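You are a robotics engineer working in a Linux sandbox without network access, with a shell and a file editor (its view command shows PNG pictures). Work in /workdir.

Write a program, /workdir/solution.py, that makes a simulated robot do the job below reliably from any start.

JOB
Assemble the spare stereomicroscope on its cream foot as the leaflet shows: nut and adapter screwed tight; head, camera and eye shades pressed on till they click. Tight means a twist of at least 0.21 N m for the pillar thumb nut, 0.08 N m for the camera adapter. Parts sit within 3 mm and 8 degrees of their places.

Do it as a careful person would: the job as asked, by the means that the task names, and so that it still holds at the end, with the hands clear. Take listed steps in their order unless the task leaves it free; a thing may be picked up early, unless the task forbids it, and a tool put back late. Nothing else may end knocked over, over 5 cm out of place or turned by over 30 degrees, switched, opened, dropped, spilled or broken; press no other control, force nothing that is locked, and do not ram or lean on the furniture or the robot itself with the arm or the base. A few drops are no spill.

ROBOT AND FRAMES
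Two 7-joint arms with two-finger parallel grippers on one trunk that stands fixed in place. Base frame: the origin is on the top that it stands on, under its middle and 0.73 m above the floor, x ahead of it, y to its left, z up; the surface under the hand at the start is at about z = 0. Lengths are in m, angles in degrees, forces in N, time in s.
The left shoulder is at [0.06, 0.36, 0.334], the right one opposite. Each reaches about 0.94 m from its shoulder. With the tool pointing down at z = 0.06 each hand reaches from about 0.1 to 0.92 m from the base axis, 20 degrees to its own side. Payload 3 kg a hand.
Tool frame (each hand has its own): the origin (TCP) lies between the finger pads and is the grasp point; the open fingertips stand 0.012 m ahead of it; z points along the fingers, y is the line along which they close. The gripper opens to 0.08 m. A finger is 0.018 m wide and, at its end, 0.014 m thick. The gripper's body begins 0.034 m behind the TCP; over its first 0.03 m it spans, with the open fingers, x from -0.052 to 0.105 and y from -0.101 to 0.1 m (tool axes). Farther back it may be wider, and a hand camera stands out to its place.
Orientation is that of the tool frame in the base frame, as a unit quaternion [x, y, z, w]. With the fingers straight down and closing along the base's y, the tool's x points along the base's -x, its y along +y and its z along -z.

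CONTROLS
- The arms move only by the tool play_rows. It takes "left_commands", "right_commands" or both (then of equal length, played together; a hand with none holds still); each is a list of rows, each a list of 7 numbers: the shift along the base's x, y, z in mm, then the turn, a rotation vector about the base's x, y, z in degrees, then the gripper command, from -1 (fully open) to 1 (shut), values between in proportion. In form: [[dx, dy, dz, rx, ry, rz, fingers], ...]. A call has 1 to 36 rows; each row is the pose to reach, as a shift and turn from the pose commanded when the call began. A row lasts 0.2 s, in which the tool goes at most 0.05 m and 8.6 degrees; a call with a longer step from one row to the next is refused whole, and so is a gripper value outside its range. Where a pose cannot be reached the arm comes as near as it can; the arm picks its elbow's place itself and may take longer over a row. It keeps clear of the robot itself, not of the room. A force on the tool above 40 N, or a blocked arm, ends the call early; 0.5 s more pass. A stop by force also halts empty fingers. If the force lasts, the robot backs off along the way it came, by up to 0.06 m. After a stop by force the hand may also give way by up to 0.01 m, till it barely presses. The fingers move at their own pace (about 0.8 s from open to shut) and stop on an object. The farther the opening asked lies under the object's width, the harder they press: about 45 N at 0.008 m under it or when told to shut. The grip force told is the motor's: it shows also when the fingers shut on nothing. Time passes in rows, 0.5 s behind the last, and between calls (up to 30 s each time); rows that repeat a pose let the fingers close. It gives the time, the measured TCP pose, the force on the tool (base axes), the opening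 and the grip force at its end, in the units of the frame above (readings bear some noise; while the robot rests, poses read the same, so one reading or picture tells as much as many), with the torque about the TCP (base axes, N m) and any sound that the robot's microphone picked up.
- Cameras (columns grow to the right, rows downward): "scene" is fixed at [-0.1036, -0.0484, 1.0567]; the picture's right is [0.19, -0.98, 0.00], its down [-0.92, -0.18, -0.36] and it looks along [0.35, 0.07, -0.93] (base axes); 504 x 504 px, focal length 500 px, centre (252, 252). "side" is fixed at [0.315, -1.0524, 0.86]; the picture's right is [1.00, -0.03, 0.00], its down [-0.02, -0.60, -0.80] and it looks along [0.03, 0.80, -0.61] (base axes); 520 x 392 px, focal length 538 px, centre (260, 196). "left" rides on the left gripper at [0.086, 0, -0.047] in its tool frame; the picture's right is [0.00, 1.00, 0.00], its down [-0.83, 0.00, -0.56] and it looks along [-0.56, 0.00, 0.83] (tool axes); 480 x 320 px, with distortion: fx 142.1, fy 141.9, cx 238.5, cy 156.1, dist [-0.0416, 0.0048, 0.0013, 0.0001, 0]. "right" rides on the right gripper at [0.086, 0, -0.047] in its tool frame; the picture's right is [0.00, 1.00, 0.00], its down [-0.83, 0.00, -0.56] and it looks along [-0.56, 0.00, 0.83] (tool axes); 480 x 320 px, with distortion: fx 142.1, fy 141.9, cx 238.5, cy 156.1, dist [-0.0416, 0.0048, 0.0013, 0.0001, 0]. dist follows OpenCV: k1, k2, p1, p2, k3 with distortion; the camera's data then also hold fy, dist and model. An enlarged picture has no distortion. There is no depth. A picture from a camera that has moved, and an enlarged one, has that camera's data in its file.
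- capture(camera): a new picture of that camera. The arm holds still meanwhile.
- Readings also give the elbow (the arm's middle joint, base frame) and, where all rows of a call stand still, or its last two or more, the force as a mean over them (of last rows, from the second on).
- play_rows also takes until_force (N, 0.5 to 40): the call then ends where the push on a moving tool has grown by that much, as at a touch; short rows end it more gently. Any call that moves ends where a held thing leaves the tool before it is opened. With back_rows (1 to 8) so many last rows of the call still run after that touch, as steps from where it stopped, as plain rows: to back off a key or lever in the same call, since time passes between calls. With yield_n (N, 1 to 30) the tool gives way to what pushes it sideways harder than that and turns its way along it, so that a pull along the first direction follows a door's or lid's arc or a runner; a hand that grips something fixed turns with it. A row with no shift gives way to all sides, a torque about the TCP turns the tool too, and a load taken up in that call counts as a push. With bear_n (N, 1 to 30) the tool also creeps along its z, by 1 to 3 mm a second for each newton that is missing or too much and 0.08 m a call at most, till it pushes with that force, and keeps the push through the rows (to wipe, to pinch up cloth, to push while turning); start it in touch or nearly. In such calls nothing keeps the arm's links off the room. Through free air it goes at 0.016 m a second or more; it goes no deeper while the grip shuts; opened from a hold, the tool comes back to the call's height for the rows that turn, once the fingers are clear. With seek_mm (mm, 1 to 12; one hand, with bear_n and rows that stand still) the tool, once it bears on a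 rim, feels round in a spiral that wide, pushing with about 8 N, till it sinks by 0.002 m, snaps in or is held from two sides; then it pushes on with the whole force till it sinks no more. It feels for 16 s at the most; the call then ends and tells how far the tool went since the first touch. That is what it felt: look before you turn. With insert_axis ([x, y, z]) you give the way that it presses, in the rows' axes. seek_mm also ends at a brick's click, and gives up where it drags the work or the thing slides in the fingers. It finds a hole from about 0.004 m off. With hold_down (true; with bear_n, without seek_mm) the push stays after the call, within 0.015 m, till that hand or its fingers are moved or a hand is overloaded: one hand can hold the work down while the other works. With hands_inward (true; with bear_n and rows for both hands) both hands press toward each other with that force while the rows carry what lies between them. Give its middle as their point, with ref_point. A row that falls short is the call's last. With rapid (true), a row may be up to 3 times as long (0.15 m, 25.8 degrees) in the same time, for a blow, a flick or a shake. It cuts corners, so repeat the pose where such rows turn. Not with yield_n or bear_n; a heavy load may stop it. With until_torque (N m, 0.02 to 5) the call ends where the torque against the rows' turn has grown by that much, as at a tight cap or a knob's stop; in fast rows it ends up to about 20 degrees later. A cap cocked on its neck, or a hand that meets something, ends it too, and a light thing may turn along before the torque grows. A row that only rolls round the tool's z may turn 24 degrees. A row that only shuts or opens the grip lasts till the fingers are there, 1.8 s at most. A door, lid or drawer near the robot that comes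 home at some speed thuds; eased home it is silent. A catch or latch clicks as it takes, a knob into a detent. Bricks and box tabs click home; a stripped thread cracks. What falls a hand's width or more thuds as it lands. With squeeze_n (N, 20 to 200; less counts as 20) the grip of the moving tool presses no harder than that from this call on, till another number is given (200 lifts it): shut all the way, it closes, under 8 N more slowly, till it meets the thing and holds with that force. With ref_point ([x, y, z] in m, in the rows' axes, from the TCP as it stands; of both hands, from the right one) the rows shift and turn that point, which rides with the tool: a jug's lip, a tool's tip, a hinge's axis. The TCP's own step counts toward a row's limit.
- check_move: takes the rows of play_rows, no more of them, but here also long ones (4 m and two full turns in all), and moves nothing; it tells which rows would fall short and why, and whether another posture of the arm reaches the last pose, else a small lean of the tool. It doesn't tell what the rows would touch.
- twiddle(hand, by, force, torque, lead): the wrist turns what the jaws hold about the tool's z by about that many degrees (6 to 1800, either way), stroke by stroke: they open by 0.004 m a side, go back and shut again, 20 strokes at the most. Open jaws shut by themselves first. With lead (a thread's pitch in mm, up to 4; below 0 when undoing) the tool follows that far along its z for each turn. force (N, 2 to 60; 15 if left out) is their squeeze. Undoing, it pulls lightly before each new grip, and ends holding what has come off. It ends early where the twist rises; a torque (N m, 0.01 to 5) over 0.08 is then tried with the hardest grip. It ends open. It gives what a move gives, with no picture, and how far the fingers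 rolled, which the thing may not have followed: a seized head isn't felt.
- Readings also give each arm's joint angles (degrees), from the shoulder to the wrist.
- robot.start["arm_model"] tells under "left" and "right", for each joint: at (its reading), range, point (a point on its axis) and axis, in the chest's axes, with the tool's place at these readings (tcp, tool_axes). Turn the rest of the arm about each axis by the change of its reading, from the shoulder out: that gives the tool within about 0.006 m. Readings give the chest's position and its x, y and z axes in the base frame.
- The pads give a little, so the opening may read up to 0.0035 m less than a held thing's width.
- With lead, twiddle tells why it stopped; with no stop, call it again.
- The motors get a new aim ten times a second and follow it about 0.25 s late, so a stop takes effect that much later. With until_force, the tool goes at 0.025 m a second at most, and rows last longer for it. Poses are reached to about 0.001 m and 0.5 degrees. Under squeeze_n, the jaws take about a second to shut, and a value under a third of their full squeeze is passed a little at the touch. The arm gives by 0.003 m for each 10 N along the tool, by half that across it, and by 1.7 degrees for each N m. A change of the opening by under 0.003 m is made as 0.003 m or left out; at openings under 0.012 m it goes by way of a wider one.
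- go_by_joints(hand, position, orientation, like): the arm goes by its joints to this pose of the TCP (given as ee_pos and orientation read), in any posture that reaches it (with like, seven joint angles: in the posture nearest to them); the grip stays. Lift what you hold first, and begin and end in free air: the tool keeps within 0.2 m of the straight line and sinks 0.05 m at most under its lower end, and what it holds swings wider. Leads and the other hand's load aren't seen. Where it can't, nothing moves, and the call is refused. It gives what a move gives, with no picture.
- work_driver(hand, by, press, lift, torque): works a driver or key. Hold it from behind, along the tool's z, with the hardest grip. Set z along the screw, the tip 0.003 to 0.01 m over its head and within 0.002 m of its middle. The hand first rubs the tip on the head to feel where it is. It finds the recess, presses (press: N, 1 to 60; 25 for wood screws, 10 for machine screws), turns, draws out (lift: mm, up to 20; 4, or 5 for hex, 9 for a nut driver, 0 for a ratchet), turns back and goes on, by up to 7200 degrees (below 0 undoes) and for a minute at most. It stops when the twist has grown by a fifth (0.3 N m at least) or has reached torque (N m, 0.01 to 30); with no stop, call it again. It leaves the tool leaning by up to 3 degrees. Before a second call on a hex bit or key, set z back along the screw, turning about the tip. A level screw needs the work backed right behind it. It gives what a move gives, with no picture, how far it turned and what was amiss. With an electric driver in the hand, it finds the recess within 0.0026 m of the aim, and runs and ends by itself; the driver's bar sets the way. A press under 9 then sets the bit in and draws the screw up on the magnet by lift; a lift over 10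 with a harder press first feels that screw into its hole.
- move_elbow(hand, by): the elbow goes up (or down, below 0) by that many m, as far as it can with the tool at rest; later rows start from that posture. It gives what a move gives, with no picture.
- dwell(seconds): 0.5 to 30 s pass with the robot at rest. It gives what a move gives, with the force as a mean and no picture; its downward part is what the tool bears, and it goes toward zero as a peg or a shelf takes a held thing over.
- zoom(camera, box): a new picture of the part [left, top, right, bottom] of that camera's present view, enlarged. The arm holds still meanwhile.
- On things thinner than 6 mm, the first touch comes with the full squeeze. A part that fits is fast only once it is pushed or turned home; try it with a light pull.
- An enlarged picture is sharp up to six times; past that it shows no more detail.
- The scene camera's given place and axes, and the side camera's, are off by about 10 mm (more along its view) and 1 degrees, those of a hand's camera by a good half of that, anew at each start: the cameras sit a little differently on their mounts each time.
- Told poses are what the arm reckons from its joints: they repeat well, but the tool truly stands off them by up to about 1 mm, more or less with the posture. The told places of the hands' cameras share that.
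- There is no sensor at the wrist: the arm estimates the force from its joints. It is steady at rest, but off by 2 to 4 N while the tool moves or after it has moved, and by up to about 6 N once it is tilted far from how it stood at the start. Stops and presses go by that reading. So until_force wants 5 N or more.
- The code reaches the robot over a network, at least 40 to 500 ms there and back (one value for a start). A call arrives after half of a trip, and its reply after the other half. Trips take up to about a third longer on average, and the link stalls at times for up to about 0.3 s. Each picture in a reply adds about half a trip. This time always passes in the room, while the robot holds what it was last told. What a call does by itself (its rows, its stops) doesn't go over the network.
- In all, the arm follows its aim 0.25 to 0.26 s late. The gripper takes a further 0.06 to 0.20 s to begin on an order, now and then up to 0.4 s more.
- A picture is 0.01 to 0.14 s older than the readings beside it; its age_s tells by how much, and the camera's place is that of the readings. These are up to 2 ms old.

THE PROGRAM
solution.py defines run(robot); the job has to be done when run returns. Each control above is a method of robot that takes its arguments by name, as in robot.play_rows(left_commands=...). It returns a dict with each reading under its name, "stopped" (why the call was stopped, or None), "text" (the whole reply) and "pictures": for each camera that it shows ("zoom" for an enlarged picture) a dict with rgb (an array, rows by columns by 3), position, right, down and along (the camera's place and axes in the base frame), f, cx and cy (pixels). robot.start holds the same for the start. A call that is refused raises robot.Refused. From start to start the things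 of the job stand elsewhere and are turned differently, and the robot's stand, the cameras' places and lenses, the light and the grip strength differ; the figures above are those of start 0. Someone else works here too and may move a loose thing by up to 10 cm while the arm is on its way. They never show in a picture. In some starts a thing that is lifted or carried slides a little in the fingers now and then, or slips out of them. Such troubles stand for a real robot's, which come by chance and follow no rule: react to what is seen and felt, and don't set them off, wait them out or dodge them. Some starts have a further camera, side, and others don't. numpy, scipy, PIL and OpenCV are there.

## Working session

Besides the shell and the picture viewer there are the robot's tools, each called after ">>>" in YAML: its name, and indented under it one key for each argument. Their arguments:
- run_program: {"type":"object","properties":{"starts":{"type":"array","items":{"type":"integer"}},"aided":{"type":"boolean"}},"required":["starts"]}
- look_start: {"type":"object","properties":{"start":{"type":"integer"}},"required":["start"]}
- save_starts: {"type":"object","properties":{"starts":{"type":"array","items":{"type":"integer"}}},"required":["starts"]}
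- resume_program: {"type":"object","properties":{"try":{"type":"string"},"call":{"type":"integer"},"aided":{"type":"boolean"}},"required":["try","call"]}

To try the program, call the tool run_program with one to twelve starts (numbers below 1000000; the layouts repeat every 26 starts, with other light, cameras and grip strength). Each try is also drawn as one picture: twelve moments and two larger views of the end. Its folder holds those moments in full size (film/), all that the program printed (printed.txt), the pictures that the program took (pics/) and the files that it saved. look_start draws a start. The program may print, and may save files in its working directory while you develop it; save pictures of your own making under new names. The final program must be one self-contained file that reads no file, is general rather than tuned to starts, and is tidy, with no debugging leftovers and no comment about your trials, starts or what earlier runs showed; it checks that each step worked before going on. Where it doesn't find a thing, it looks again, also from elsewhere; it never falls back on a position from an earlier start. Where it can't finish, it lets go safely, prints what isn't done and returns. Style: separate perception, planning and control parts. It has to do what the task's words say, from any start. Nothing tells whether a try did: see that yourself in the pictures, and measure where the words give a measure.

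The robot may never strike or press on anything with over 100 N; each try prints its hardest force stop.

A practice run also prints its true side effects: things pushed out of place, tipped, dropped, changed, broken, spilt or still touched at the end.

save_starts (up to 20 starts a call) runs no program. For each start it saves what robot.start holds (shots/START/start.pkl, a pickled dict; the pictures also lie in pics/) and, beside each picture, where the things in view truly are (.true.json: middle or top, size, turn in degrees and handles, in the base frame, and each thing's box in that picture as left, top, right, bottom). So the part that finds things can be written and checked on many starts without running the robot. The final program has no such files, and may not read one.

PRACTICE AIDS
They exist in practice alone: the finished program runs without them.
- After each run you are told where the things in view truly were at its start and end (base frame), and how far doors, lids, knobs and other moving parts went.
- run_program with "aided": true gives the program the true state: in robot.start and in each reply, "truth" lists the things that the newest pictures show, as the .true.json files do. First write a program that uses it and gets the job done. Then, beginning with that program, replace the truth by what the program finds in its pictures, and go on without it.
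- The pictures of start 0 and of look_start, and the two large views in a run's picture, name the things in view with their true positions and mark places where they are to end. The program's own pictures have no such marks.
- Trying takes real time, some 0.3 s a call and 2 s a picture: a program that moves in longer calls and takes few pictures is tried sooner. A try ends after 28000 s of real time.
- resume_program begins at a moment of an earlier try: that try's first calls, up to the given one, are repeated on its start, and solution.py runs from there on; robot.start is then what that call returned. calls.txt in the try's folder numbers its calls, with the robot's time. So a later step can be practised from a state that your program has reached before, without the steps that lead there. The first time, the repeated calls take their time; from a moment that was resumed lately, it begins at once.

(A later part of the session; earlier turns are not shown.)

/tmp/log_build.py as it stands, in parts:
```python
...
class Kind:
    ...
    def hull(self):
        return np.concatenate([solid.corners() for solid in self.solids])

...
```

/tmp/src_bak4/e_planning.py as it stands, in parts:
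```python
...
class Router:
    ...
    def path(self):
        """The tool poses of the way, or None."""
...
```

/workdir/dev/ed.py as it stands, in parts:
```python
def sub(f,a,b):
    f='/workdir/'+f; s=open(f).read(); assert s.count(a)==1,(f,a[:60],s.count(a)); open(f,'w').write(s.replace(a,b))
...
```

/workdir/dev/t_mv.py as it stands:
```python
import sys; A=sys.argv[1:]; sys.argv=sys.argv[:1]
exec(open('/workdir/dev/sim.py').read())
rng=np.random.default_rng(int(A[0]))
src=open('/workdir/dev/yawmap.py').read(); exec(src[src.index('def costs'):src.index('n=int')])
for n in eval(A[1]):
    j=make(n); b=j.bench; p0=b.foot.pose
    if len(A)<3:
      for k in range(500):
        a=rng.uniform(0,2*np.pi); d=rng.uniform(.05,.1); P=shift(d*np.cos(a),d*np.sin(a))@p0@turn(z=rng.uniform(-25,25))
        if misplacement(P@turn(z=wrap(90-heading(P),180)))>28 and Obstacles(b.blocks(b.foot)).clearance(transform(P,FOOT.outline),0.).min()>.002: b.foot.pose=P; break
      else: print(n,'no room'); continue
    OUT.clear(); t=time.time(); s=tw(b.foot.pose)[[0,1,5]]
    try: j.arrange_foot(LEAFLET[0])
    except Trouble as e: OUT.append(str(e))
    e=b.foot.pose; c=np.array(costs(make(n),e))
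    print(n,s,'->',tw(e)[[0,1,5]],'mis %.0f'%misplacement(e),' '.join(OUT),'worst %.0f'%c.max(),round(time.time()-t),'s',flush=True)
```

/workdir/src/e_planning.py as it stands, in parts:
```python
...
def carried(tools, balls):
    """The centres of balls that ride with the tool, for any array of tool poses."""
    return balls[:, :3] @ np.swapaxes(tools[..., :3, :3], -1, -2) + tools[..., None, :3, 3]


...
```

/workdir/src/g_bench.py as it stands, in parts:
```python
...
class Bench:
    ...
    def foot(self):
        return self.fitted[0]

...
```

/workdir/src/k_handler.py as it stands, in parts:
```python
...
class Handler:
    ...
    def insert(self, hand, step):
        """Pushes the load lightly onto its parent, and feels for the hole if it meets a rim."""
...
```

```bash
cd /workdir; for s in 10 4; do grep -v "^    v[0-9]\|miss\|^cal\|^loose\|LOAD\|closed" runs/074_start$s/detail.txt | cut -c1-200; echo; done
```

```text
  ROUTE left True [  58.    3.  -12.  125.   17.   60. -123.] [  50.    3.   -4.  125.   16.   59. -123.]
  pick left [432. -10.  10.] up 1.00 grip [ 0.  0. 18.  0.  0.  0.] cost 0.8 0.8 0.0 [ 45.  17.   0. 133.  -0.  31.  45.] [ -0.  11.  -2. 141.   1.  27.  -3.]
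    feel 100 8 free [ 0.1 -0.5  0.1 -0.2  0.3 -0.4] [ 0.2 -0.9  0.5]
  set down left [540. 380.   0.   0.   0.   0.]
    feel 107 6 HALT [-0.   0.3 -7.2  0.1 -0.1  0. ] [-0.3 -0.6  0.3]
    feel 108 6 HALT [-0.4 -0.1 -7.1  0.1  0.   0. ] [-1.3 -1.4 -0.4]
  SHOVE microscope foot right 0.2 [187.5 -71.2  18.4  -5.2  19.5  29.7] [246. -70.  18.] [ 59.  -4.   3. 160.  16.  43.  19.]
    feel 116 10 free [-0.3  0.1 -0.5  0.   0.  -0. ] [0.  0.  1.1]
    feel 117 26 HALT [39.8 22.5 13.6  0.5  0.6 -0.1] [-3.2 -1.   2.3]
    feel 118 26 HALT [38.4 20.8 13.7  0.4  0.6  0. ] [ 0.4 -0.5  0.2]
    feel 119 26 HALT [34.  18.  11.4  0.3  1.1 -0.3] [-0.5  0.2 -0.2]
    feel 120 26 HALT [32.4 17.7 10.9  0.4  1.2 -0.5] [-1.3  0.   0.4]
    feel 121 26 HALT [28.7 15.8  9.7 -0.2  0.6 -0.2] [-1.1  0.3  0.3]
follow True [314.1 -74.1   0.    0.    0.  -87.7]
!! expected [313.8 -71.5 -89.2] found [314.1 -74.1 -87.7]
  SHOVE microscope foot left 0.0 [203.2 -78.5  16.   -0.   -0.  -30. ] [242. -77.  16.] [ 76.   9.  -3. 145.   1.  26.  41.]
    feel 160 10 free [-0.   0.1 -0.3 -0.2 -0.2  0.1] [1.5 1.4 0. ]
      # 161 play_rows stopped in row 6 (left hand): the force on the tool passed its limit at 40 N (the readings are from after the stop); the commanded pose is now the measured one {}
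    feel 161 26 HALT [ 22.9 -14.5  -0.5  -0.1   0.3  -0.1] [ 1.3  0.2 -0.2]
      # 162 play_rows stopped in row 5 (left hand): the force on the tool passed its limit at 40 N (the readings are from after the stop); the commanded pose is now the measured one {}
    feel 162 26 HALT [16.7 -8.2 -0.5 -0.2  0.6 -0.2] [0.1 0.9 0.1]
      # 163 play_rows stopped in row 4 (left hand): the force on the tool passed its limit at 40 N (the readings are from after the stop); the commanded pose is now the measured one {}
    feel 163 26 HALT [15.9 -7.5 -0.4 -0.3  0.9  0. ] [-1.6  2.   1. ]
follow True [325.9 -72.6   0.    0.    0.  -89.1]
!! expected [327.8 -73.6 -87.7] found [325.9 -72.6 -89.1]
!! done 12
  SHOVE microscope foot left 3.4 [ 327.4 -168.6   16.     0.    -0.   180. ] [ 326. -110.   16.] [  59.   26.    4.  118.   -3.   36. -115.]
    feel 198 10 free [ 0.3 -0.2  0.4  0.1 -0.3  0.1] [0.  1.1 0. ]
    feel 199 26 HALT [-2.3 20.  -2.  -1.  -0.1  0.1] [0.8 0.6 0.4]
    feel 200 26 free [-0.6  5.6 -2.5 -0.5  0.2  0.1] [  0.8 -14.3  -2. ]
follow True [326.  -31.1   0.    0.    0.  -90.2]
!! expected [325.2 -32.3 -89.1] found [326.  -31.1 -90.2]
!! done 10
!! calls 229 t 383.8 cpu 49

  pick right [118.  32.   9.] up 1.00 grip [ 0.   0.  16.5  0.  15.   0. ] cost 6.8 5.9 0.2 [ 33.   8.  47. 147.  -7.  43.  11.] [48. 57.  2. 61. 10. 73. 45.]
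    feel 112 8 free [ 0.1 -0.5 -0.3 -0.1 -0.1 -0.3] [1.5 0.5 1.1]
  set down right [520. 220.   0.   0.   0.   0.]
    feel 121 6 HALT [ 2.1  0.7 -9.9  0.1  0.1 -0.1] [1.2 0.1 1.1]
    feel 122 6 HALT [  1.9   0.8 -10.1  -0.1  -0.1   0.1] [1.1 0.3 0.9]
  pick right [ 59. 145.  24.] up 1.00 grip [ 0.  0. 48.  0. 15.  0.] cost 5.3 3.3 0.2 [  18.   12.   64.  146.  -52.   24. -101.] [ 65.  55.  -1.  60. -15.  70. -65.]
    feel 133 8 HALT [-0.5  0.7 -0.7  0.3 -0.3 -0.2] [0.6 0.7 0.9]
    feel 134 8 free [ 0.6 -0.8 -0.2 -0.1  0.1  0.2] [ 0.2 -2.   4.7]
  set down right [460.  388.3   0.    0.    0.    0. ]
    feel 143 6 HALT [ 1.9 -0.3 -7.5  0.1  0.  -0.1] [ 0.4  1.5 -2. ]
    feel 144 6 HALT [ 1.8 -0.6 -7.6 -0.  -0.2  0.1] [ 0.1  1.1 -2.3]
  SHOVE microscope foot left 8.5 [155.   12.2  19.8 -31.3  31.3  86. ] [186.  27.  20.] [ 66.  -7.   5. 171. 150.  26.  13.]
    feel 155 10 free [ 0.1  0.2  0.7  0.   0.2 -0. ] [ 1.3 -1.1  0.8]
    feel 156 26 free [ 0.1  4.6 -0.9 -0.2 -0.2  0.1] [-14.    2.2   5.8]
follow True [282.9 -23.    0.    0.   -0.   90.4]
!! expected [280.1 -22.6  91. ] found [282.9 -23.   90.4]
!! done 55
  SHOVE microscope foot left 0.3 [ 281.6 -122.6   18.6   20.9   12.1 -118.6] [281. -84.  19.] [ 71.  22.  -2. 121. -19.  51. -37.]
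    feel 193 10 free [ 0.3  0.1  0.2 -0.2  0.2 -0.1] [0.1 1.3 1.2]
    feel 194 26 free [-4.7  1.1 -2.8 -0.5 -0.7  0. ] [  2.  -11.9  -2.8]
follow True [282.5  -0.1   0.    0.   -0.   89.9]
!! expected [282.7  -1.6  90.4] found [282.5  -0.1  89.9]
  SHOVE microscope foot left 0.1 [ 280.3  -99.6   18.6   20.9   12.1 -118.6] [280. -61.  19.] [ 71.  19.  -3. 126. -19.  49. -37.]
    feel 230 10 free [ 0.   0.4  0.1 -0.1  0.1  0.3] [ 1.8  0.3 -0.9]
    feel 231 26 free [-4.4  1.5 -3.  -0.3 -0.6 -0.1] [ -0.6 -11.6  -4.5]
follow True [282.1  22.8   0.    0.   -0.   89. ]
!! expected [282.5  21.3  89.9] found [282.1  22.8  89. ]
!! done 48
!! calls 263 t 526.1 cpu 70
```

```bash
cd /workdir; grep -n "def outline" -B1 -A10 src/*.py; grep -n "def hull" -B1 -A6 src/*.py; grep -n "def skin" -B1 -A14 src/*.py; grep -n "outline" src/*.py | cut -c1-150
```

```text
src/b_xkit.py-41-    @cached_property
src/b_xkit.py:42:    def outline(self):
src/b_xkit.py-43-        """A few of the hull's points, spread over it."""
src/b_xkit.py-44-        corners = self.hull[ConvexHull(self.hull).vertices]
src/b_xkit.py-45-        return corners[::len(corners) // 40 + 1]
src/b_xkit.py-46-
src/b_xkit.py-47-    @cached_property
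src/b_xkit.py-48-    def centre(self):
src/b_xkit.py-49-        return (self.hull.min(axis=0) + self.hull.max(axis=0)) / 2
src/b_xkit.py-50-
src/b_xkit.py-51-    @cached_property
src/b_xkit.py-52-    def radius(self):
--
src/c_vision.py-134-
src/c_vision.py:135:    def outline(self, solids, pose, spacing=7):
src/c_vision.py-136-        """The visible edge points of a part (part frame), with their pixels and the edges' normals there."""
src/c_vision.py-137-        eye = transform(inverse(pose), self.eye)
src/c_vision.py-138-        step = spacing * self.pixel_size(transform(pose @ solids[0].at, (0, 0, solids[0].top)))
src/c_vision.py-139-        points, tangents = (np.concatenate(group) for group in zip(*(s.edges(eye, abs(step)) for s in solids)))
src/c_vision.py-140-        seen = self.unhidden(solids, pose, points)
src/c_vision.py-141-        points, tangents = points[seen], tangents[seen]
src/c_vision.py-142-        pixels = self.project(transform(pose, points))
src/c_vision.py-143-        along = unit(self.project(transform(pose, points + 0.1 * MM * tangents)) - pixels)
src/c_vision.py-144-        return points, pixels, along[:, ::-1] * (1, -1)
src/c_vision.py-145-
src/b_xkit.py-37-    @cached_property
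src/b_xkit.py:38:    def hull(self):
src/b_xkit.py-39-        return np.concatenate([solid.corners() for solid in self.solids])
src/b_xkit.py-40-
src/b_xkit.py-41-    @cached_property
src/b_xkit.py-42-    def outline(self):
src/b_xkit.py-43-        """A few of the hull's points, spread over it."""
src/b_xkit.py-44-        corners = self.hull[ConvexHull(self.hull).vertices]
src/b_solids.py-72-
src/b_solids.py:73:    def skin(self, spacing):
src/b_solids.py-74-        """Points spread over the solid's faces (part frame)."""
src/b_solids.py-75-        points = []
src/b_solids.py-76-        for start, end in self.segments():
src/b_solids.py-77-            count = int(np.linalg.norm(end - start) / spacing) + 1 if max(start[0], end[0]) > 0 else 0
src/b_solids.py-78-            points += [self.ring(*start + (end - start) * (k + 0.5) / count, spacing)[0] for k in range(count)]
src/b_solids.py-79-            if start[0] == 0:
src/b_solids.py-80-                xs, ys = (np.linspace(-half, half, int(2 * half / spacing) + 1) for half in self.core)
src/b_solids.py-81-                points.append([(x, y, start[1]) for x in xs for y in ys])
src/b_solids.py-82-        return transform(self.at, np.concatenate(points))
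src/b_solids.py-83-
src/b_solids.py-84-    def corners(self, spacing=4 * MM):
src/b_solids.py-85-        """Points on all the creases (part frame)."""
src/b_solids.py-86-        return transform(self.at, np.concatenate([self.ring(r, z, spacing)[0] for r, z in self.profile]))
src/b_solids.py-87-
--
src/b_xkit.py-59-    @cached_property
src/b_xkit.py:60:    def skin(self):
src/b_xkit.py-61-        """Points spread over the faces, and the number of each one's paint."""
src/b_xkit.py-62-        patches = [solid.skin(self.grain) for solid in self.solids]
src/b_xkit.py-63-        paints = [list(PAINTS).index(solid.paint) for solid in self.solids]
src/b_xkit.py-64-        return np.concatenate(patches), np.repeat(paints, [len(patch) for patch in patches])
src/b_xkit.py-65-
src/b_xkit.py-66-    @cached_property
src/b_xkit.py-67-    def mass_centre(self):
src/b_xkit.py-68-        return np.average([solid.skin(self.grain).mean(axis=0) for solid in self.solids], axis=0,
src/b_xkit.py-69-                          weights=[solid.volume for solid in self.solids])
src/b_xkit.py-70-
src/b_xkit.py-71-    @cached_property
src/b_xkit.py-72-    def rests(self):
src/b_xkit.py-73-        """The ways in which the part can stay on a table, with its centre over the origin; the most upright first."""
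src/b_xkit.py-74-        faces = ConvexHull(self.hull - self.mass_centre).equations
src/b_xkit.py:42:    def outline(self):
src/c_vision.py:135:    def outline(self, solids, pose, spacing=7):
src/c_vision.py:211:        points, pixels, normals = view.outline(solids, pose, spacing=10)
src/c_vision.py:242:            points, pixels, normals = view.outline(solids, fit.pose)
src/g_bench.py:124:    return Dock(part.pose, turns, UP, 0.1, 14 * MM, hull=transform(part.pose, kind.outline))
src/g_bench.py:321:    hull = transform(part.pose, part.kind.outline)
src/g_bench.py:364:    return obstacles.clearance(carried(poses, foot.kind.outline), 0.0).min()
src/i_mover.py:63:        hull = transform(load.in_tool, load.part.kind.outline)
```

```bash
cd /workdir; export OMP_NUM_THREADS=1 OPENBLAS_NUM_THREADS=1; python3 - <<'E'
import sys; sys.path.insert(0,'dev')
from ed import *
sub('src/g_bench.py','carried(poses, foot.kind.outline)','carried(poses, foot.kind.hull[::2])')
E
./mk.sh dev/log.py; (timeout 500 python3 dev/t_mv.py 1 "[20,0]" x > /tmp/a.txt 2>&1; timeout 400 python3 dev/t_mv.py 2 "[1,1,4,4,8,8,10,10,11,11,2,2]" >> /tmp/a.txt 2>&1) & (timeout 500 python3 dev/t_mv.py 1 "[0,1,2,3,4,5,6,7,8,9,10,11,12,14,20]" > /tmp/b.txt 2>&1); wait; cat /tmp/a.txt /tmp/b.txt | grep "SHOVE\|inf\|Err\|r " | cut -c1-220
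```

```text
20 [333.6 202.  159.3] -> [349.8 195.4  90. ] mis 0 SHOVEr1 binocL3r SHOVEl0 SHOVEl1 SHOVEr3 worst 3 16 s
0 [370.   78.1 -73.7] -> [373.6  52.8 -90. ] mis 0 SHOVEr1 worst 3 3 s
1 [298.4 -26.7 -71.3] -> [350.9 -14.  -90. ] mis 0 stop L9r SHOVEl1 SHOVEl2 worst 3 6 s
4 [182.6  12.8 103. ] -> [182.6  12.8 103. ] mis 158 focusR6r worst inf 29 s
4 [306.  -88.8 107. ] -> [306.  -88.8 107. ] mis 47 camerR5r focusL0r worst 4 17 s
10 [ 244.9  -79.3 -106.9] -> [334.9 -79.3 -90. ] mis 3 stageL4r SHOVEr1 SHOVEr0 focusR0r SHOVEl2 worst 3 8 s
10 [ 246.  -113.9  -68.8] -> [ 321.7 -106.8  -88.8] mis 16 eyepiL2r stageL2r binocL5r SHOVEl1 SHOVEl0 worst 3 20 s
11 [ 245.1  -93.9 -114.9] -> [ 327.9 -102.2  -90. ] mis 10 eyepiL1r SHOVEl0 SHOVEl0 SHOVEl0 worst 3 10 s
11 [244.8  -4.8 -87.8] -> [334.7  -1.3 -87.8] mis 5 lightR2r eyepiL2r SHOVEl2 SHOVEr0 worst 3 11 s
2 [ 341.9  237.5 -107. ] -> [338.  211.2 -90. ] mis 11 focusL2r stop R9r SHOVEr1 worst 4 27 s
2 [297.1  87.2 -66.5] -> [327.5  94.5 -86.5] mis 13 binocR1r SHOVEr0 worst 3 6 s
0 [294.5  73.6 -61. ] -> [338.2  84.9 -90. ] mis 0 SHOVEr0 SHOVEr0 worst 3 4 s
4 [214.9  27.9  73.2] -> [214.9  27.9  73.2] mis 128 zoom L1r stageR1r focusR11r worst 9 71 s
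5 [ 240.7   43.9 -100.7] -> [345.9  25.6 -90. ] mis 0 camerR6r SHOVEr1 SHOVEr0 SHOVEr1 worst 3 13 s
6 [ 285.7  122.5 -119.2] -> [ 285.7  122.5 -119.2] mis 78 stageR2r worst 3 14 s
7 [ 307.3  193.3 -105.1] -> [330.7 190.2 -90. ] mis 7 focusR9r binocR9r SHOVEr1 worst 3 27 s
8 [ 305.9  -49.9 -114.1] -> [336.2 -57.5 -94.1] mis 8 zoom L0r binocL0r stop R12r SHOVEr0 worst 3 12 s
10 [259.5 -32.4 -82.3] -> [304.1 -26.3 -82.3] mis 37 stageL2r stageR4r SHOVEr0 worst 4 15 s
11 [253.5 -70.1 -91. ] -> [343.5 -71.6 -91. ] mis 2 eyepiL1r SHOVEl0 SHOVEl0 worst 3 9 s
14 [278.2 152.9  98.8] -> [323.8 146.   90. ] mis 14 binocL0r eyepiR2r SHOVEl4 SHOVEl0 worst 4 10 s
20 [347.3 266.7 161.4] -> [366.2 168.9  90. ] mis 0 focusL10r SHOVEl1 SHOVEr0 SHOVEl1 SHOVEr1 worst 3 18 s
```

>>> run_program:
  starts: [125,124,118,114,108,111,117,119]
  aided: true

```text
start 125: the program ran to its end; ended at 1545 s after 814 calls; force stops 0; side effects: none; picture: runs/075_start125/film.png
truly, at the start (base frame, m): microscope foot middle [0.34, -0.06, 0.076], turned -90.0 degrees; stage disc middle [0.188, 0.367, 0.005], turned 108.0 degrees; stage clip middle [0.271, 0.188, 0.009], turned 11.0 degrees; stage clip middle [0.205, 0.268, 0.009], turned -27.0 degrees; stop collar middle [0.384, 0.197, 0.012], turned -133.0 degrees; focus arm middle [0.435, 0.326, 0.024], turned 17.0 degrees; blue focus wheel middle [0.28, 0.076, 0.01], turned 64.0 degrees; blue focus wheel middle [0.125, 0.056, 0.01], turned 103.0 degrees; yellow-banded light ring middle [0.137, -0.053, 0.018], turned -50.0 degrees; zoom objective middle [0.235, -0.23, 0.044], turned -87.0 degrees; ribbed zoom ring middle [0.152, -0.469, 0.01], turned 87.0 degrees; eyepiece middle [0.483, -0.349, 0.025],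 turned -52.0 degrees; eyepiece middle [0.361, -0.493, 0.025], turned -128.0 degrees; pillar thumb nut middle [0.341, 0.094, 0.01], turned -175.0 degrees; binocular head middle [0.348, -0.223, 0.035], turned -48.0 degrees; camera adapter middle [0.154, -0.261, 0.015], turned -151.0 degrees
truly, at the end (base frame, m): microscope foot middle [0.341, -0.058, 0.076], turned -89.0 degrees; stage disc middle [0.314, -0.059, 0.021], turned -56.0 degrees; stage clip middle [0.323, -0.095, 0.029], turned 91.0 degrees; stage clip middle [0.321, -0.023, 0.029], turned -88.0 degrees; stop collar middle [0.398, -0.057, 0.078], turned -88.0 degrees; focus arm middle [0.35, -0.058, 0.114], turned -89.0 degrees; blue focus wheel middle [0.399, -0.089, 0.116], turned 1.0 degrees; blue focus wheel middle [0.397, -0.025, 0.116], turned 1.0 degrees; yellow-banded light ring middle [0.314, -0.059, 0.12], turned 89.0 degrees; zoom objective middle [0.314, -0.06, 0.138], turned -55.0 degrees; ribbed zoom ring middle [0.315, -0.059, 0.158], turned 58.0 degrees; eyepiece middle [0.281, -0.09, 0.236], turned 111.0 degrees; eyepiece middle [0.28, -0.03, 0.236], turned -55.0 degrees; pillar thumb nut middle [0.398, -0.057, 0.147], turned 149.0 degrees; binocular head middle [0.308, -0.06, 0.203], turned -89.0 degrees; camera adapter middle [0.327, -0.059, 0.229], turned 146.0 degrees
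The microscope is assembled.
calls 814 t 1544.7 cpu 158

start 124: the program ran to its end; ended at 2513 s after 1380 calls; force stops 2, the hardest at 40 N; side effects: none; picture: runs/075_start124/film.png
truly, at the start (base frame, m): microscope foot middle [0.334, 0.202, 0.076], turned 159.0 degrees; stage disc middle [0.202, 0.032, 0.005], turned -31.0 degrees; stage clip middle [0.204, 0.368, 0.009], turned -24.0 degrees; stage clip middle [0.193, 0.113, 0.009], turned 22.0 degrees; stop collar middle [0.286, 0.478, 0.012], turned 158.0 degrees; focus arm middle [0.38, 0.491, 0.024], turned 176.0 degrees; blue focus wheel middle [0.348, 0.369, 0.01], turned 155.0 degrees; blue focus wheel middle [0.475, 0.483, 0.01], turned 54.0 degrees; yellow-banded light ring middle [0.462, -0.284, 0.018], turned 40.0 degrees; zoom objective middle [0.349, -0.168, 0.044], turned 169.0 degrees; ribbed zoom ring middle [0.623, -0.073, 0.01], turned 95.0 degrees; eyepiece middle [0.292, 0.022, 0.025], turned -7.0 degrees; eyepiece middle [0.387, -0.075, 0.025], turned 60.0 degrees; pillar thumb nut middle [0.125, 0.472, 0.01], turned 114.0 degrees; binocular head middle [0.402, 0.023, 0.035], turned -3.0 degrees; camera adapter middle [0.465, -0.073, 0.015], turned -164.0 degrees
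truly, at the end (base frame, m): microscope foot middle [0.362, 0.154, 0.076], turned 95.0 degrees; stage disc middle [0.389, 0.156, 0.021], turned -130.0 degrees; stage clip middle [0.384, 0.119, 0.029], turned 95.0 degrees; stage clip middle [0.377, 0.192, 0.029], turned -85.0 degrees; stop collar middle [0.305, 0.149, 0.078], turned 95.0 degrees; focus arm middle [0.353, 0.153, 0.114], turned 95.0 degrees; blue focus wheel middle [0.308, 0.116, 0.116], turned -175.0 degrees; blue focus wheel middle [0.302, 0.181, 0.116], turned -175.0 degrees; yellow-banded light ring middle [0.462, -0.284, 0.018], turned 40.0 degrees; zoom objective middle [0.349, -0.168, 0.044], turned 169.0 degrees; ribbed zoom ring middle [0.32, 0.34, 0.01], turned -145.0 degrees; eyepiece middle [0.292, 0.022, 0.025], turned -7.0 degrees; eyepiece middle [0.387, -0.075, 0.025], turned 60.0 degrees; pillar thumb nut middle [0.305, 0.149, 0.147], turned -22.0 degrees; binocular head middle [0.378, -0.025, 0.035], turned -3.0 degrees; camera adapter middle [0.465, -0.073, 0.015], turned -164.0 degrees
stage disc: the binocular head is not where it was
focus wheel: the focus wheel sits 5 mm high and 0 degrees off
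focus wheel: the focus wheel is not to be seen on its seat
focus wheel: no hand can take the focus wheel where it lies
focus wheel: the focus wheel is not where it was
focus wheel: the focus wheel is not where it was
focus wheel: no hand can take the focus wheel where it lies
focus wheel: the focus wheel is not where it was
focus wheel: no hand can take the focus wheel where it lies
focus wheel: no hand can take the focus wheel where it lies
focus wheel: no hand can take the focus wheel where it lies
focus wheel: no hand can take the focus wheel where it lies
focus wheel: no hand can take the focus wheel where it lies
Stopped: the focus wheel could not be fitted. Not fitted: focus wheel, light ring, zoom objective, zoom ring, binocular head, camera adapter, camera, eyepiece, eyepiece, eye shade, eye shade.
calls 1380 t 2512.9 cpu 572

start 118: the program ran to its end; ended at 2256 s after 1025 calls; force stops 0; side effects: none; picture: runs/075_start118/film.png
truly, at the start (base frame, m): microscope foot middle [0.318, 0.204, 0.076], turned 88.0 degrees; stage disc middle [0.034, 0.48, 0.005], turned 101.0 degrees; stage clip middle [0.222, 0.368, 0.009], turned 4.0 degrees; stage clip middle [0.144, 0.462, 0.009], turned 64.0 degrees; stop collar middle [0.35, 0.501, 0.012], turned -144.0 degrees; focus arm middle [0.351, 0.379, 0.024], turned 6.0 degrees; blue focus wheel middle [0.313, 0.623, 0.01], turned -160.0 degrees; blue focus wheel middle [0.278, 0.541, 0.01], turned -34.0 degrees; yellow-banded light ring middle [0.151, 0.187, 0.018], turned 118.0 degrees; zoom objective middle [0.29, -0.067, 0.044], turned 51.0 degrees; ribbed zoom ring middle [0.148, -0.154, 0.01], turned 58.0 degrees; eyepiece middle [0.518, -0.189, 0.025], turned -42.0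 degrees; eyepiece middle [0.177, 0.089, 0.025], turned -124.0 degrees; pillar thumb nut middle [0.267, 0.415, 0.01], turned -110.0 degrees; binocular head middle [0.332, 0.056, 0.035], turned -117.0 degrees; camera adapter middle [0.498, -0.036, 0.015], turned -49.0 degrees
truly, at the end (base frame, m): microscope foot middle [0.317, 0.205, 0.076], turned 88.0 degrees; stage disc middle [0.345, 0.203, 0.021], turned 44.0 degrees; stage clip middle [0.337, 0.24, 0.029], turned -92.0 degrees; stage clip middle [0.336, 0.168, 0.029], turned 87.0 degrees; stop collar middle [0.261, 0.206, 0.078], turned 88.0 degrees; focus arm middle [0.309, 0.205, 0.114], turned 88.0 degrees; blue focus wheel middle [0.262, 0.238, 0.116], turned -2.0 degrees; blue focus wheel middle [0.259, 0.174, 0.116], turned -2.0 degrees; yellow-banded light ring middle [0.345, 0.204, 0.12], turned -110.0 degrees; zoom objective middle [0.346, 0.203, 0.138], turned 139.0 degrees; ribbed zoom ring middle [0.346, 0.203, 0.158], turned -1.0 degrees; eyepiece middle [0.38, 0.232, 0.236], turned 53.0 degrees; eyepiece middle [0.378, 0.172, 0.236], turned -39.0 degrees; pillar thumb nut middle [0.26, 0.206, 0.147], turned 123.0 degrees; binocular head middle [0.352, 0.203, 0.203], turned 87.0 degrees; camera adapter middle [0.333, 0.204, 0.229], turned 30.0 degrees
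camera: the left arm was held up: stopped in row 7 (left hand): the held thing left the tool; the commanded pose is now the measured one
camera: the right arm was held up: stopped in row 7 (right hand): the held thing left the tool; the commanded pose is now the measured one
The microscope is assembled.
calls 1025 t 2255.4 cpu 240

start 114: the program ran to its end; ended at 1676 s after 927 calls; force stops 0; side effects: none; picture: runs/075_start114/film.png
truly, at the start (base frame, m): microscope foot middle [0.295, -0.072, 0.076], turned -89.0 degrees; stage disc middle [0.149, -0.026, 0.005], turned 161.0 degrees; stage clip middle [0.253, 0.212, 0.009], turned -109.0 degrees; stage clip middle [0.376, 0.049, 0.009], turned 80.0 degrees; stop collar middle [0.298, 0.307, 0.012], turned -53.0 degrees; focus arm middle [0.438, 0.269, 0.024], turned -132.0 degrees; blue focus wheel middle [0.431, -0.007, 0.01], turned 88.0 degrees; blue focus wheel middle [0.146, 0.204, 0.01], turned -176.0 degrees; yellow-banded light ring middle [0.3, 0.127, 0.018], turned -76.0 degrees; zoom objective middle [0.364, -0.354, 0.044], turned 127.0 degrees; ribbed zoom ring middle [0.458, -0.267, 0.01], turned 97.0 degrees; eyepiece middle [0.109, -0.109, 0.025], turned 112.0 degrees; eyepiece middle [0.265, -0.335, 0.025], turned -150.0 degrees; pillar thumb nut middle [0.468, -0.186, 0.01], turned -72.0 degrees; binocular head middle [0.276, -0.226, 0.035], turned -95.0 degrees; camera adapter middle [0.52, -0.38, 0.015], turned -156.0 degrees
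truly, at the end (base frame, m): microscope foot middle [0.295, -0.071, 0.076], turned -89.0 degrees; stage disc middle [0.269, -0.072, 0.021], turned -92.0 degrees; stage clip middle [0.276, -0.036, 0.029], turned -88.0 degrees; stage clip middle [0.277, -0.108, 0.029], turned 91.0 degrees; focus arm middle [0.304, -0.07, 0.114], turned -90.0 degrees; blue focus wheel middle [0.352, -0.102, 0.116], turned 0.0 degrees; blue focus wheel middle [0.352, -0.038, 0.116], turned -180.0 degrees; yellow-banded light ring middle [0.268, -0.071, 0.12], turned -30.0 degrees; zoom objective middle [0.268, -0.071, 0.138], turned 38.0 degrees; ribbed zoom ring middle [0.268, -0.071, 0.158], turned 7.0 degrees; eyepiece middle [0.234, -0.041, 0.236], turned 44.0 degrees; eyepiece middle [0.235, -0.101, 0.236], turned -89.0 degrees; pillar thumb nut middle [0.352, -0.07, 0.147], turned 133.0 degrees; binocular head middle [0.261, -0.071, 0.203], turned -90.0 degrees; camera adapter middle [0.281, -0.071, 0.229], turned -164.0 degrees; red camera module middle [0.281, -0.071, 0.258], turned -148.0 degrees
stop collar: the stop collar is not where it was
focus wheel: the right arm was held up: stopped in row 5 (right hand): the held thing left the tool; the commanded pose is now the measured one
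eyepiece: the left arm has no free way
The microscope is assembled.
calls 927 t 1676.2 cpu 293

start 108: the program ran to its end; ended at 1710 s after 910 calls; force stops 0; side effects: none; picture: runs/075_start108/film.png
truly, at the start (base frame, m): microscope foot middle [0.269, -0.023, 0.076], turned 97.0 degrees; stage disc middle [0.27, 0.142, 0.005], turned -82.0 degrees; stage clip middle [0.256, 0.215, 0.009], turned 165.0 degrees; stage clip middle [0.459, 0.098, 0.009], turned 35.0 degrees; stop collar middle [0.363, 0.211, 0.012], turned -17.0 degrees; focus arm middle [0.058, 0.146, 0.024], turned -131.0 degrees; blue focus wheel middle [0.431, -0.009, 0.01], turned 135.0 degrees; blue focus wheel middle [0.305, 0.348, 0.01], turned 147.0 degrees; yellow-banded light ring middle [0.405, -0.394, 0.018], turned -143.0 degrees; zoom objective middle [0.155, -0.168, 0.044], turned -35.0 degrees; ribbed zoom ring middle [0.192, -0.408, 0.01], turned -173.0 degrees; eyepiece middle [0.414, -0.288, 0.025], turned -59.0 degrees; eyepiece middle [0.138, -0.254, 0.025], turned -62.0 degrees; pillar thumb nut middle [0.118, 0.033, 0.01], turned 168.0 degrees; binocular head middle [0.303, -0.26, 0.035], turned -101.0 degrees; camera adapter middle [0.42, -0.08, 0.015], turned -56.0 degrees
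truly, at the end (base frame, m): microscope foot middle [0.269, -0.024, 0.076], turned 97.0 degrees; stage disc middle [0.296, -0.02, 0.021], turned 15.0 degrees; stage clip middle [0.284, 0.015, 0.029], turned -82.0 degrees; stage clip middle [0.293, -0.057, 0.029], turned 97.0 degrees; stop collar middle [0.213, -0.031, 0.078], turned -83.0 degrees; focus arm middle [0.26, -0.025, 0.114], turned 97.0 degrees; blue focus wheel middle [0.209, 0.001, 0.116], turned -173.0 degrees; blue focus wheel middle [0.217, -0.063, 0.116], turned -173.0 degrees; yellow-banded light ring middle [0.297, -0.021, 0.12], turned -15.0 degrees; zoom objective middle [0.297, -0.02, 0.138], turned -58.0 degrees; ribbed zoom ring middle [0.298, -0.02, 0.158], turned -151.0 degrees; eyepiece middle [0.325, 0.015, 0.236], turned 143.0 degrees; eyepiece middle [0.335, -0.044, 0.236], turned -155.0 degrees; pillar thumb nut middle [0.213, -0.031, 0.147], turned 122.0 degrees; binocular head middle [0.304, -0.019, 0.203], turned 100.0 degrees; camera adapter middle [0.284, -0.022, 0.229], turned -6.0 degrees
focus wheel: the focus wheel is not where it was
eyepiece: the fingers met something on their way to the eyepiece
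The microscope is assembled.
calls 910 t 1709.7 cpu 179

start 111: the program ran to its end; ended at 1514 s after 796 calls; force stops 0; side effects: none; picture: runs/075_start111/film.png
truly, at the start (base frame, m): microscope foot middle [0.384, 0.158, 0.076], turned -88.0 degrees; stage disc middle [0.123, 0.473, 0.005], turned -55.0 degrees; stage clip middle [0.147, 0.251, 0.009], turned 140.0 degrees; stage clip middle [0.176, 0.351, 0.009], turned -164.0 degrees; stop collar middle [0.199, 0.073, 0.012], turned -87.0 degrees; focus arm middle [0.536, 0.491, 0.024], turned -179.0 degrees; blue focus wheel middle [0.217, 0.209, 0.01], turned -86.0 degrees; blue focus wheel middle [0.444, 0.432, 0.01], turned 91.0 degrees; yellow-banded light ring middle [0.426, -0.061, 0.018], turned 88.0 degrees; zoom objective middle [0.265, 0.026, 0.044], turned -103.0 degrees; ribbed zoom ring middle [0.062, -0.098, 0.01], turned 67.0 degrees; eyepiece middle [0.484, -0.208, 0.025], turned 161.0 degrees; eyepiece middle [0.359, -0.021, 0.025], turned 125.0 degrees; pillar thumb nut middle [0.435, 0.536, 0.01], turned 9.0 degrees; binocular head middle [0.276, 0.325, 0.035], turned 137.0 degrees; camera adapter middle [0.198, -0.036, 0.015], turned 70.0 degrees
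truly, at the end (base frame, m): microscope foot middle [0.385, 0.158, 0.076], turned -88.0 degrees; stage disc middle [0.359, 0.157, 0.021], turned 24.0 degrees; stage clip middle [0.368, 0.121, 0.029], turned 92.0 degrees; stage clip middle [0.365, 0.194, 0.029], turned -87.0 degrees; stop collar middle [0.442, 0.16, 0.078], turned -88.0 degrees; focus arm middle [0.394, 0.158, 0.114], turned -88.0 degrees; blue focus wheel middle [0.441, 0.192, 0.116], turned 2.0 degrees; blue focus wheel middle [0.443, 0.128, 0.116], turned -178.0 degrees; yellow-banded light ring middle [0.358, 0.157, 0.12], turned 47.0 degrees; zoom objective middle [0.358, 0.157, 0.138], turned 169.0 degrees; ribbed zoom ring middle [0.358, 0.157, 0.158], turned -95.0 degrees; eyepiece middle [0.326, 0.125, 0.236], turned 159.0 degrees; eyepiece middle [0.323, 0.185, 0.236], turned -129.0 degrees; pillar thumb nut middle [0.442, 0.16, 0.147], turned -146.0 degrees; binocular head middle [0.351, 0.156, 0.203], turned -88.0 degrees; camera adapter middle [0.371, 0.157, 0.229], turned -142.0 degrees
The microscope is assembled.
calls 796 t 1513.8 cpu 166

start 117: the program ran to its end; ended at 1756 s after 773 calls; force stops 0; side effects: none; picture: runs/075_start117/film.png
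truly, at the start (base frame, m): microscope foot middle [0.339, 0.097, 0.076], turned -89.0 degrees; stage disc middle [0.332, 0.283, 0.005], turned -27.0 degrees; stage clip middle [0.066, 0.238, 0.009], turned 139.0 degrees; stage clip middle [0.284, 0.383, 0.009], turned 48.0 degrees; stop collar middle [0.119, 0.143, 0.012], turned 137.0 degrees; focus arm middle [0.449, 0.44, 0.024], turned 16.0 degrees; blue focus wheel middle [0.295, 0.529, 0.01], turned 161.0 degrees; blue focus wheel middle [0.208, 0.35, 0.01], turned -8.0 degrees; yellow-banded light ring middle [0.136, 0.007, 0.018], turned -85.0 degrees; zoom objective middle [0.168, -0.122, 0.044], turned -77.0 degrees; ribbed zoom ring middle [0.185, -0.21, 0.01], turned -90.0 degrees; eyepiece middle [0.099, -0.059, 0.025], turned -166.0 degrees; eyepiece middle [0.252, -0.216, 0.025], turned -17.0 degrees; pillar thumb nut middle [0.214, 0.01, 0.01], turned 165.0 degrees; binocular head middle [0.317, -0.051, 0.035], turned -53.0 degrees; camera adapter middle [0.33, -0.276, 0.015], turned 70.0 degrees
truly, at the end (base frame, m): microscope foot middle [0.339, 0.097, 0.076], turned -90.0 degrees; stage disc middle [0.312, 0.096, 0.021], turned 109.0 degrees; stage clip middle [0.32, 0.133, 0.029], turned -89.0 degrees; stage clip middle [0.321, 0.06, 0.029], turned 90.0 degrees; focus arm middle [0.348, 0.097, 0.114], turned -90.0 degrees; blue focus wheel middle [0.396, 0.065, 0.116], turned 0.0 degrees; blue focus wheel middle [0.396, 0.129, 0.116], turned -180.0 degrees; yellow-banded light ring middle [0.312, 0.097, 0.12], turned 45.0 degrees; zoom objective middle [0.313, 0.097, 0.138], turned 179.0 degrees; ribbed zoom ring middle [0.313, 0.097, 0.158], turned -105.0 degrees; eyepiece middle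 [0.28, 0.126, 0.236], turned -115.0 degrees; eyepiece middle [0.28, 0.066, 0.236], turned -20.0 degrees; pillar thumb nut middle [0.396, 0.097, 0.147], turned 53.0 degrees; binocular head middle [0.306, 0.097, 0.203], turned -90.0 degrees; camera adapter middle [0.326, 0.097, 0.229], turned -149.0 degrees; red camera module middle [0.326, 0.097, 0.258], turned -151.0 degrees
The microscope is assembled.
calls 773 t 1755.6 cpu 157

start 119: the program ran to its end; ended at 3663 s after 2096 calls; force stops 0; side effects: none; picture: runs/075_start119/film.png
truly, at the start (base frame, m): microscope foot middle [0.37, -0.016, 0.076], turned -75.0 degrees; stage disc middle [0.281, 0.187, 0.005], turned -94.0 degrees; stage clip middle [0.334, 0.277, 0.009], turned -178.0 degrees; stage clip middle [0.143, 0.244, 0.009], turned -178.0 degrees; stop collar middle [0.516, 0.296, 0.012], turned 106.0 degrees; focus arm middle [0.44, 0.163, 0.024], turned 4.0 degrees; blue focus wheel middle [0.162, 0.132, 0.01], turned 43.0 degrees; blue focus wheel middle [0.314, 0.369, 0.01], turned 23.0 degrees; yellow-banded light ring middle [0.185, 0.011, 0.018], turned -77.0 degrees; zoom objective middle [0.266, -0.251, 0.044], turned -74.0 degrees; ribbed zoom ring middle [0.159, -0.261, 0.01], turned 23.0 degrees; eyepiece middle [0.446, -0.347, 0.025], turned -33.0 degrees; eyepiece middle [0.318, -0.394, 0.025], turned 16.0 degrees; pillar thumb nut middle [0.351, 0.185, 0.01], turned 175.0 degrees; binocular head middle [0.392, -0.234, 0.035], turned 8.0 degrees; camera adapter middle [0.195, -0.073, 0.015], turned -107.0 degrees
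truly, at the end (base frame, m): microscope foot middle [0.37, -0.016, 0.076], turned -75.0 degrees; stage disc middle [0.344, -0.024, 0.021], turned -165.0 degrees; stage clip middle [0.361, -0.056, 0.029], turned 105.0 degrees; stage clip middle [0.342, 0.014, 0.029], turned -76.0 degrees; stop collar middle [0.425, -0.002, 0.078], turned 105.0 degrees; focus arm middle [0.379, -0.014, 0.114], turned -75.0 degrees; blue focus wheel middle [0.433, -0.033, 0.116], turned -165.0 degrees; blue focus wheel middle [0.417, 0.029, 0.116], turned 15.0 degrees; yellow-banded light ring middle [0.345, -0.024, 0.12], turned 60.0 degrees; zoom objective middle [0.345, -0.023, 0.138], turned -29.0 degrees; ribbed zoom ring middle [0.345, -0.024, 0.158], turned 5.0 degrees; eyepiece middle [0.321, -0.061, 0.236], turned 61.0 degrees; eyepiece middle [0.305, -0.004, 0.236], turned -86.0 degrees; pillar thumb nut middle [0.425, -0.002, 0.147], turned 64.0 degrees; binocular head middle [0.339, -0.025, 0.203], turned -74.0 degrees; camera adapter middle [0.357, -0.02, 0.229], turned -149.0 degrees
stage disc: the right arm was held up: stopped in row 5 (right hand): the held thing left the tool; the commanded pose is now the measured one
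camera: the left arm was held up: stopped in row 10 (left hand): the held thing left the tool; the commanded pose is now the measured one
eye shade: the right arm was held up: stopped in row 6 (right hand): the held thing left the tool; the commanded pose is now the measured one
eye shade: the eye shade is not where it was
eye shade: no hand can take the eye shade where it lies
eye shade: the eye shade is not where it was
eye shade: no hand can take the eye shade where it lies
eye shade: the eye shade is not where it was
eye shade: no hand can take the eye shade where it lies
eye shade: no hand can take the eye shade where it lies
eye shade: the eye shade is not where it was
eye shade: no hand can take the eye shade where it lies
eye shade: no hand can take the eye shade where it lies
eye shade: the eye shade is not where it was
eye shade: the eye shade is not where it was
Stopped: the eye shade could not be fitted. Not fitted: eye shade.
calls 2096 t 3662.6 cpu 730
```

```bash
cd /workdir; awk '/== step 7/{p=1} p' runs/075_start124/detail.txt | grep -v "find_load \|hardest press" | cut -c1-200 | head -90
```

```text
== step 7 focus wheel call 676 t 1287.9 foot [364.2 151.3  97.7] head 0.0
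  pick left [346. 369.  10.] up 1.00 grip [ 0.  0. 18.  0. 45.  0.] cost 4.5 0.0 2.2 [-11.   5.  -3. 151.  23.  67.  13.] [  71.   29.    1.  124.  -47.   88. -133.]
    v103 find_loose focus wheel [ 0.9 -0.6 -0.4 -0.   0.  -0. ] 0.82 
    v103 bears_out focus wheel [ 0.   0.  -0.8 -0.   0.  -0. ] 0.82 col 0.93
    v104 find_loose focus wheel [ 0.   0.1 -0.7 -0.   0.  -0. ] 0.78 
    v104 bears_out focus wheel [ 0.1  0.1 -0.3  0.   0.  -0. ] 0.75 col 0.87
    feel 683 8 free [-0.2 -0.2 -0.6  0.1 -0.  -0. ] [-1.9 -0.9  0.8]
    closed 684 37.1 31.0
  LOAD 105 focus wheel [ 0.2 -0.7 -0.1  0.   0.1  0. ] truth-est [ 0.1  0.9 -1.5]
    v106 find_assembly assembly [ 0.6 -1.   0.4  0.  -0.   0. ] 0.55 
    v106 find_assembly assembly [ 3.  -0.8  0.1 -0.  -0.   0.6] 0.54 
    v106 find_fitted focus arm [-0.5  0.2  0.2 -0.1 -0.  -0.4] 0.56 
  LOAD 107 focus wheel [ 0.3 -0.7 -0.2  0.   0.2  0. ] truth-est [-0.1  0.3 -1.6]
    v108 find_fitted focus arm [ 1.   0.9 -0.3  0.  -0.1  1. ] 0.66 
    feel 699 7 HALT [-0.2 -0.8 12.   0.1  0.1  0. ] [ 1.5 -0.4  1.6]
    feel 700 7 HALT [-0.8 -0.6 11.1  0.1  0.4  0.1] [1.2 0.2 1.5]
      # 701 play_rows stopped in row 2 (left hand): it sank and bears again, or is held from two sides; the commanded pose is now the measured one {'the left tool went since the first touch': [-0.0044
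    seek 701 [ 2.1  1.  -6.5 -0.6  0.8 -0.3] [ 0.4 -1.2  2.7]
    feel 702 7 free [ 2.2  0.9 -5.6 -0.3 -0.   0.1] [-5.3 -0.6  3.4]
    v109 find_fitted focus arm [ 0.3  0.7 -0.   0.  -0.   0.4] 0.43 
    v109 find_on_seat focus wheel [ 0.4  0.3  0.7  0.2 -0.   0. ] 0.37 
    v109 bears_out focus wheel [-0.   0.   0.   0.   0.   0.1] 0.36 col 0.77
  ON SEAT focus wheel [-0.1  1.8  4.7  0.2 -0.   0. ]
!! focus wheel: the focus wheel sits 5 mm high and 0 degrees off
  pick right [311. 107. 116.] up -0.00 grip [ 0.  0. 18.  0. 45.  0.] cost 8.6 1.8 1.5 [ 42.  20.  -4. 135.  72.  67. -99.] [ 26.  20.  12. 136.  70.  61. -97.]
    v110 find_fitted focus arm [-1.1  0.  -0.4 -0.1 -0.  -0.7] 0.36 
    v110 find_on_seat focus wheel [ 0.1  0.5  0.2 -0.6 -0.   0. ] 0.14 
    v110 bears_out focus wheel [-0.4  0.  -0.5  0.   0.  -0. ] 0.18 col 0.70
!! focus wheel: the focus wheel is not to be seen on its seat
follow True [361.  153.6   0.    0.    0.   95.6]
loose 11 [('camera adapter', 464, -72), ('focus wheel', 57, 423)] missing [] top [-0.05 -0.62  0.73  0.74] easel [array([483.8, 221.8,  -0.1])]
!! focus wheel: no hand can take the focus wheel where it lies
follow False [361.  153.6   0.    0.    0.   95.6]
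  EXAM focus wheel [123, 124, 125] NONE [0.3  0.07]
loose 11 [('camera adapter', 464, -72)] missing [] top [-0.05 -0.62  0.73  0.74] easel [array([483.8, 221.8,  -0.1])]
  pick right [622. -73.  10.] up 1.00 grip [  0.   0.  18.   0. -25.   0.] cost 2.4 0.8 0.4 [ 15.  28.  14. 125.  20.   5. -39.] [  60.   54.    7.   68.   21.   64. -111.]
    v126 find_loose zoom ring [ 1.8 -0.8 -0.2 -0.   0.   0. ] 0.69 
    v126 bears_out zoom ring [ 0.1  0.1 -0.1 -0.   0.  -0. ] 0.68 col 0.98
    v127 find_loose zoom ring [ 0.   0.1 -0.  -0.1  0.1 -0. ] 0.67 
    v127 bears_out zoom ring [ 0.   0.1 -0.  -0.   0.1 -0. ] 0.68 col 0.98
    feel 848 8 free [-0.5  0.9 -0.5  0.3 -0.1 -0. ] [-0.6  0.7  1.5]
    closed 849 55.0 30.6
  set down right [320. 340.   0.   0.   0.   0.]
  LOAD 128 zoom ring [ 0.1  0.6 -0.2  0.2  0.2 -0.1] truth-est [ 0.1 -0.  -0.5]
    feel 857 6 HALT [ 103.7   63.2 -212.6   87.8  -45.7  -73.6] [ 0.3 -1.4  1.4]
    feel 858 6 HALT [ 103.7   63.3 -213.    87.8  -45.7  -73.6] [ 0.4 -1.   1.9]
  pick right [706. -56.  10.] up 1.00 grip [-15.2   0.   24.4   0.  -30.    0. ] cost 16.7 5.6 0.8 [ 37.  36. -14. 110. -33.  10.  59.] [  -7.   -5.   -7.  159.    9.   55. -171.]
    v129 find_loose focus wheel [-5.4 -9.5 -0.   0.  -0.   0. ] 0.05 
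    v129 bears_out focus wheel [ 0.  0. -0.  0. -0.  0.] 0.05 col 0.04
!! focus wheel: the focus wheel is not where it was
follow False [361.  153.6   0.    0.    0.   95.6]
loose 11 [('camera adapter', 464, -72)] missing [] top [-0.05 -0.62  0.73  0.74] easel [array([483.8, 221.8,  -0.1])]
  pick right [706. -53.  10.] up 1.00 grip [-15.2   0.   24.4   0.  -30.    0. ] cost 27.4 6.2 4.9 [ 36.  36. -12. 109. -36.  11.  61.] [ 88. -11. -90. 152. 157. -28.  19.]
    v136 find_loose focus wheel [-5.4 -9.5  0.   0.   0.  -0. ] 0.06 
    v136 bears_out focus wheel [ 0.  0.  0.  0.  0. -0.] 0.05 col 0.04
!! focus wheel: the focus wheel is not where it was
follow False [361.  153.6   0.    0.    0.   95.6]
loose 11 [('camera adapter', 464, -72), ('focus wheel', 54, 423)] missing [] top [-0.05 -0.62  0.73  0.74] easel [array([483.8, 221.8,  -0.1])]
!! focus wheel: no hand can take the focus wheel where it lies
follow False [361.  153.6   0.    0.    0.   95.6]
  EXAM focus wheel [149, 150, 151] NONE [0.3  0.07]
loose 11 [('camera adapter', 464, -72)] missing [] top [-0.05 -0.62  0.73  0.74] easel [array([483.8, 221.8,  -0.1])]
  pick right [705. -63.  10.] up 1.00 grip [-12.7   0.   20.1   0.  -30.    0. ] cost 19.4 5.1 0.8 [ 36.  36. -14. 110. -33.   9.  59.] [  -5.   -4.  -10.  159.    9.   55. -171.]
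    v152 find_loose focus wheel [-4.8 -1.6 -0.   0.   0.   0. ] 0.05 
    v152 bears_out focus wheel [ 0. -0. -0.  0.  0.  0.] 0.05 col 0.04
!! focus wheel: the focus wheel is not where it was
follow False [361.  153.6   0.    0.    0.   95.6]
loose 11 [('camera adapter', 464, -72)] missing [] top [-0.05 -0.62  0.73  0.74] easel [array([483.8, 221.8,  -0.1])]
!! focus wheel: no hand can take the focus wheel where it lies
follow False [361.  153.6   0.    0.    0.   95.6]
loose 11 [('camera adapter', 464, -72), ('focus wheel', 54, 423)] missing [] top [-0.05 -0.62  0.73  0.74] easel [array([483.8, 221.8,  -0.1])]
!! focus wheel: no hand can take the focus wheel where it lies
follow False [361.  153.6   0.    0.    0.   95.6]
  EXAM focus wheel [171, 172, 173] NONE [0.3  0.07]
loose 11 [('camera adapter', 464, -72)] missing [] top [-0.05 -0.62  0.73  0.74] easel [array([483.8, 221.8,  -0.1])]
!! focus wheel: no hand can take the focus wheel where it lies
follow False [361.  153.6   0.    0.    0.   95.6]
  EXAM focus wheel [180, 181] NONE [ 0.66 -0.09]
  ROUTE left True [  51.   -1.   -1.  155.   -0.   26. -164.] [  45.   -1.    5.  155.    0.   26. -165.]
  EXAM focus wheel [182, 183, 184] NONE [0.31 0.06]
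loose 11 [('camera adapter', 464, -72)] missing [] top [-0.05 -0.62  0.73  0.74] easel [array([483.8, 221.8,  -0.1])]
!! focus wheel: no hand can take the focus wheel where it lies
follow False [361.  153.6   0.    0.    0.   95.6]
loose 11 [('camera adapter', 464, -72), ('focus wheel', 48, 423)] missing [] top [-0.05 -0.62  0.73  0.74] easel [array([483.8, 221.8,  -0.1])]
!! focus wheel: no hand can take the focus wheel where it lies
!! Stopped: the focus wheel could not be fitted. Not fitted: focus wheel, light ring, zoom objective, zoom ring, binocular head, camera adapter, camera, eyepiece, eyepiece, eye shade, eye shade.
!! calls 1380 t 2512.9 cpu 572
```

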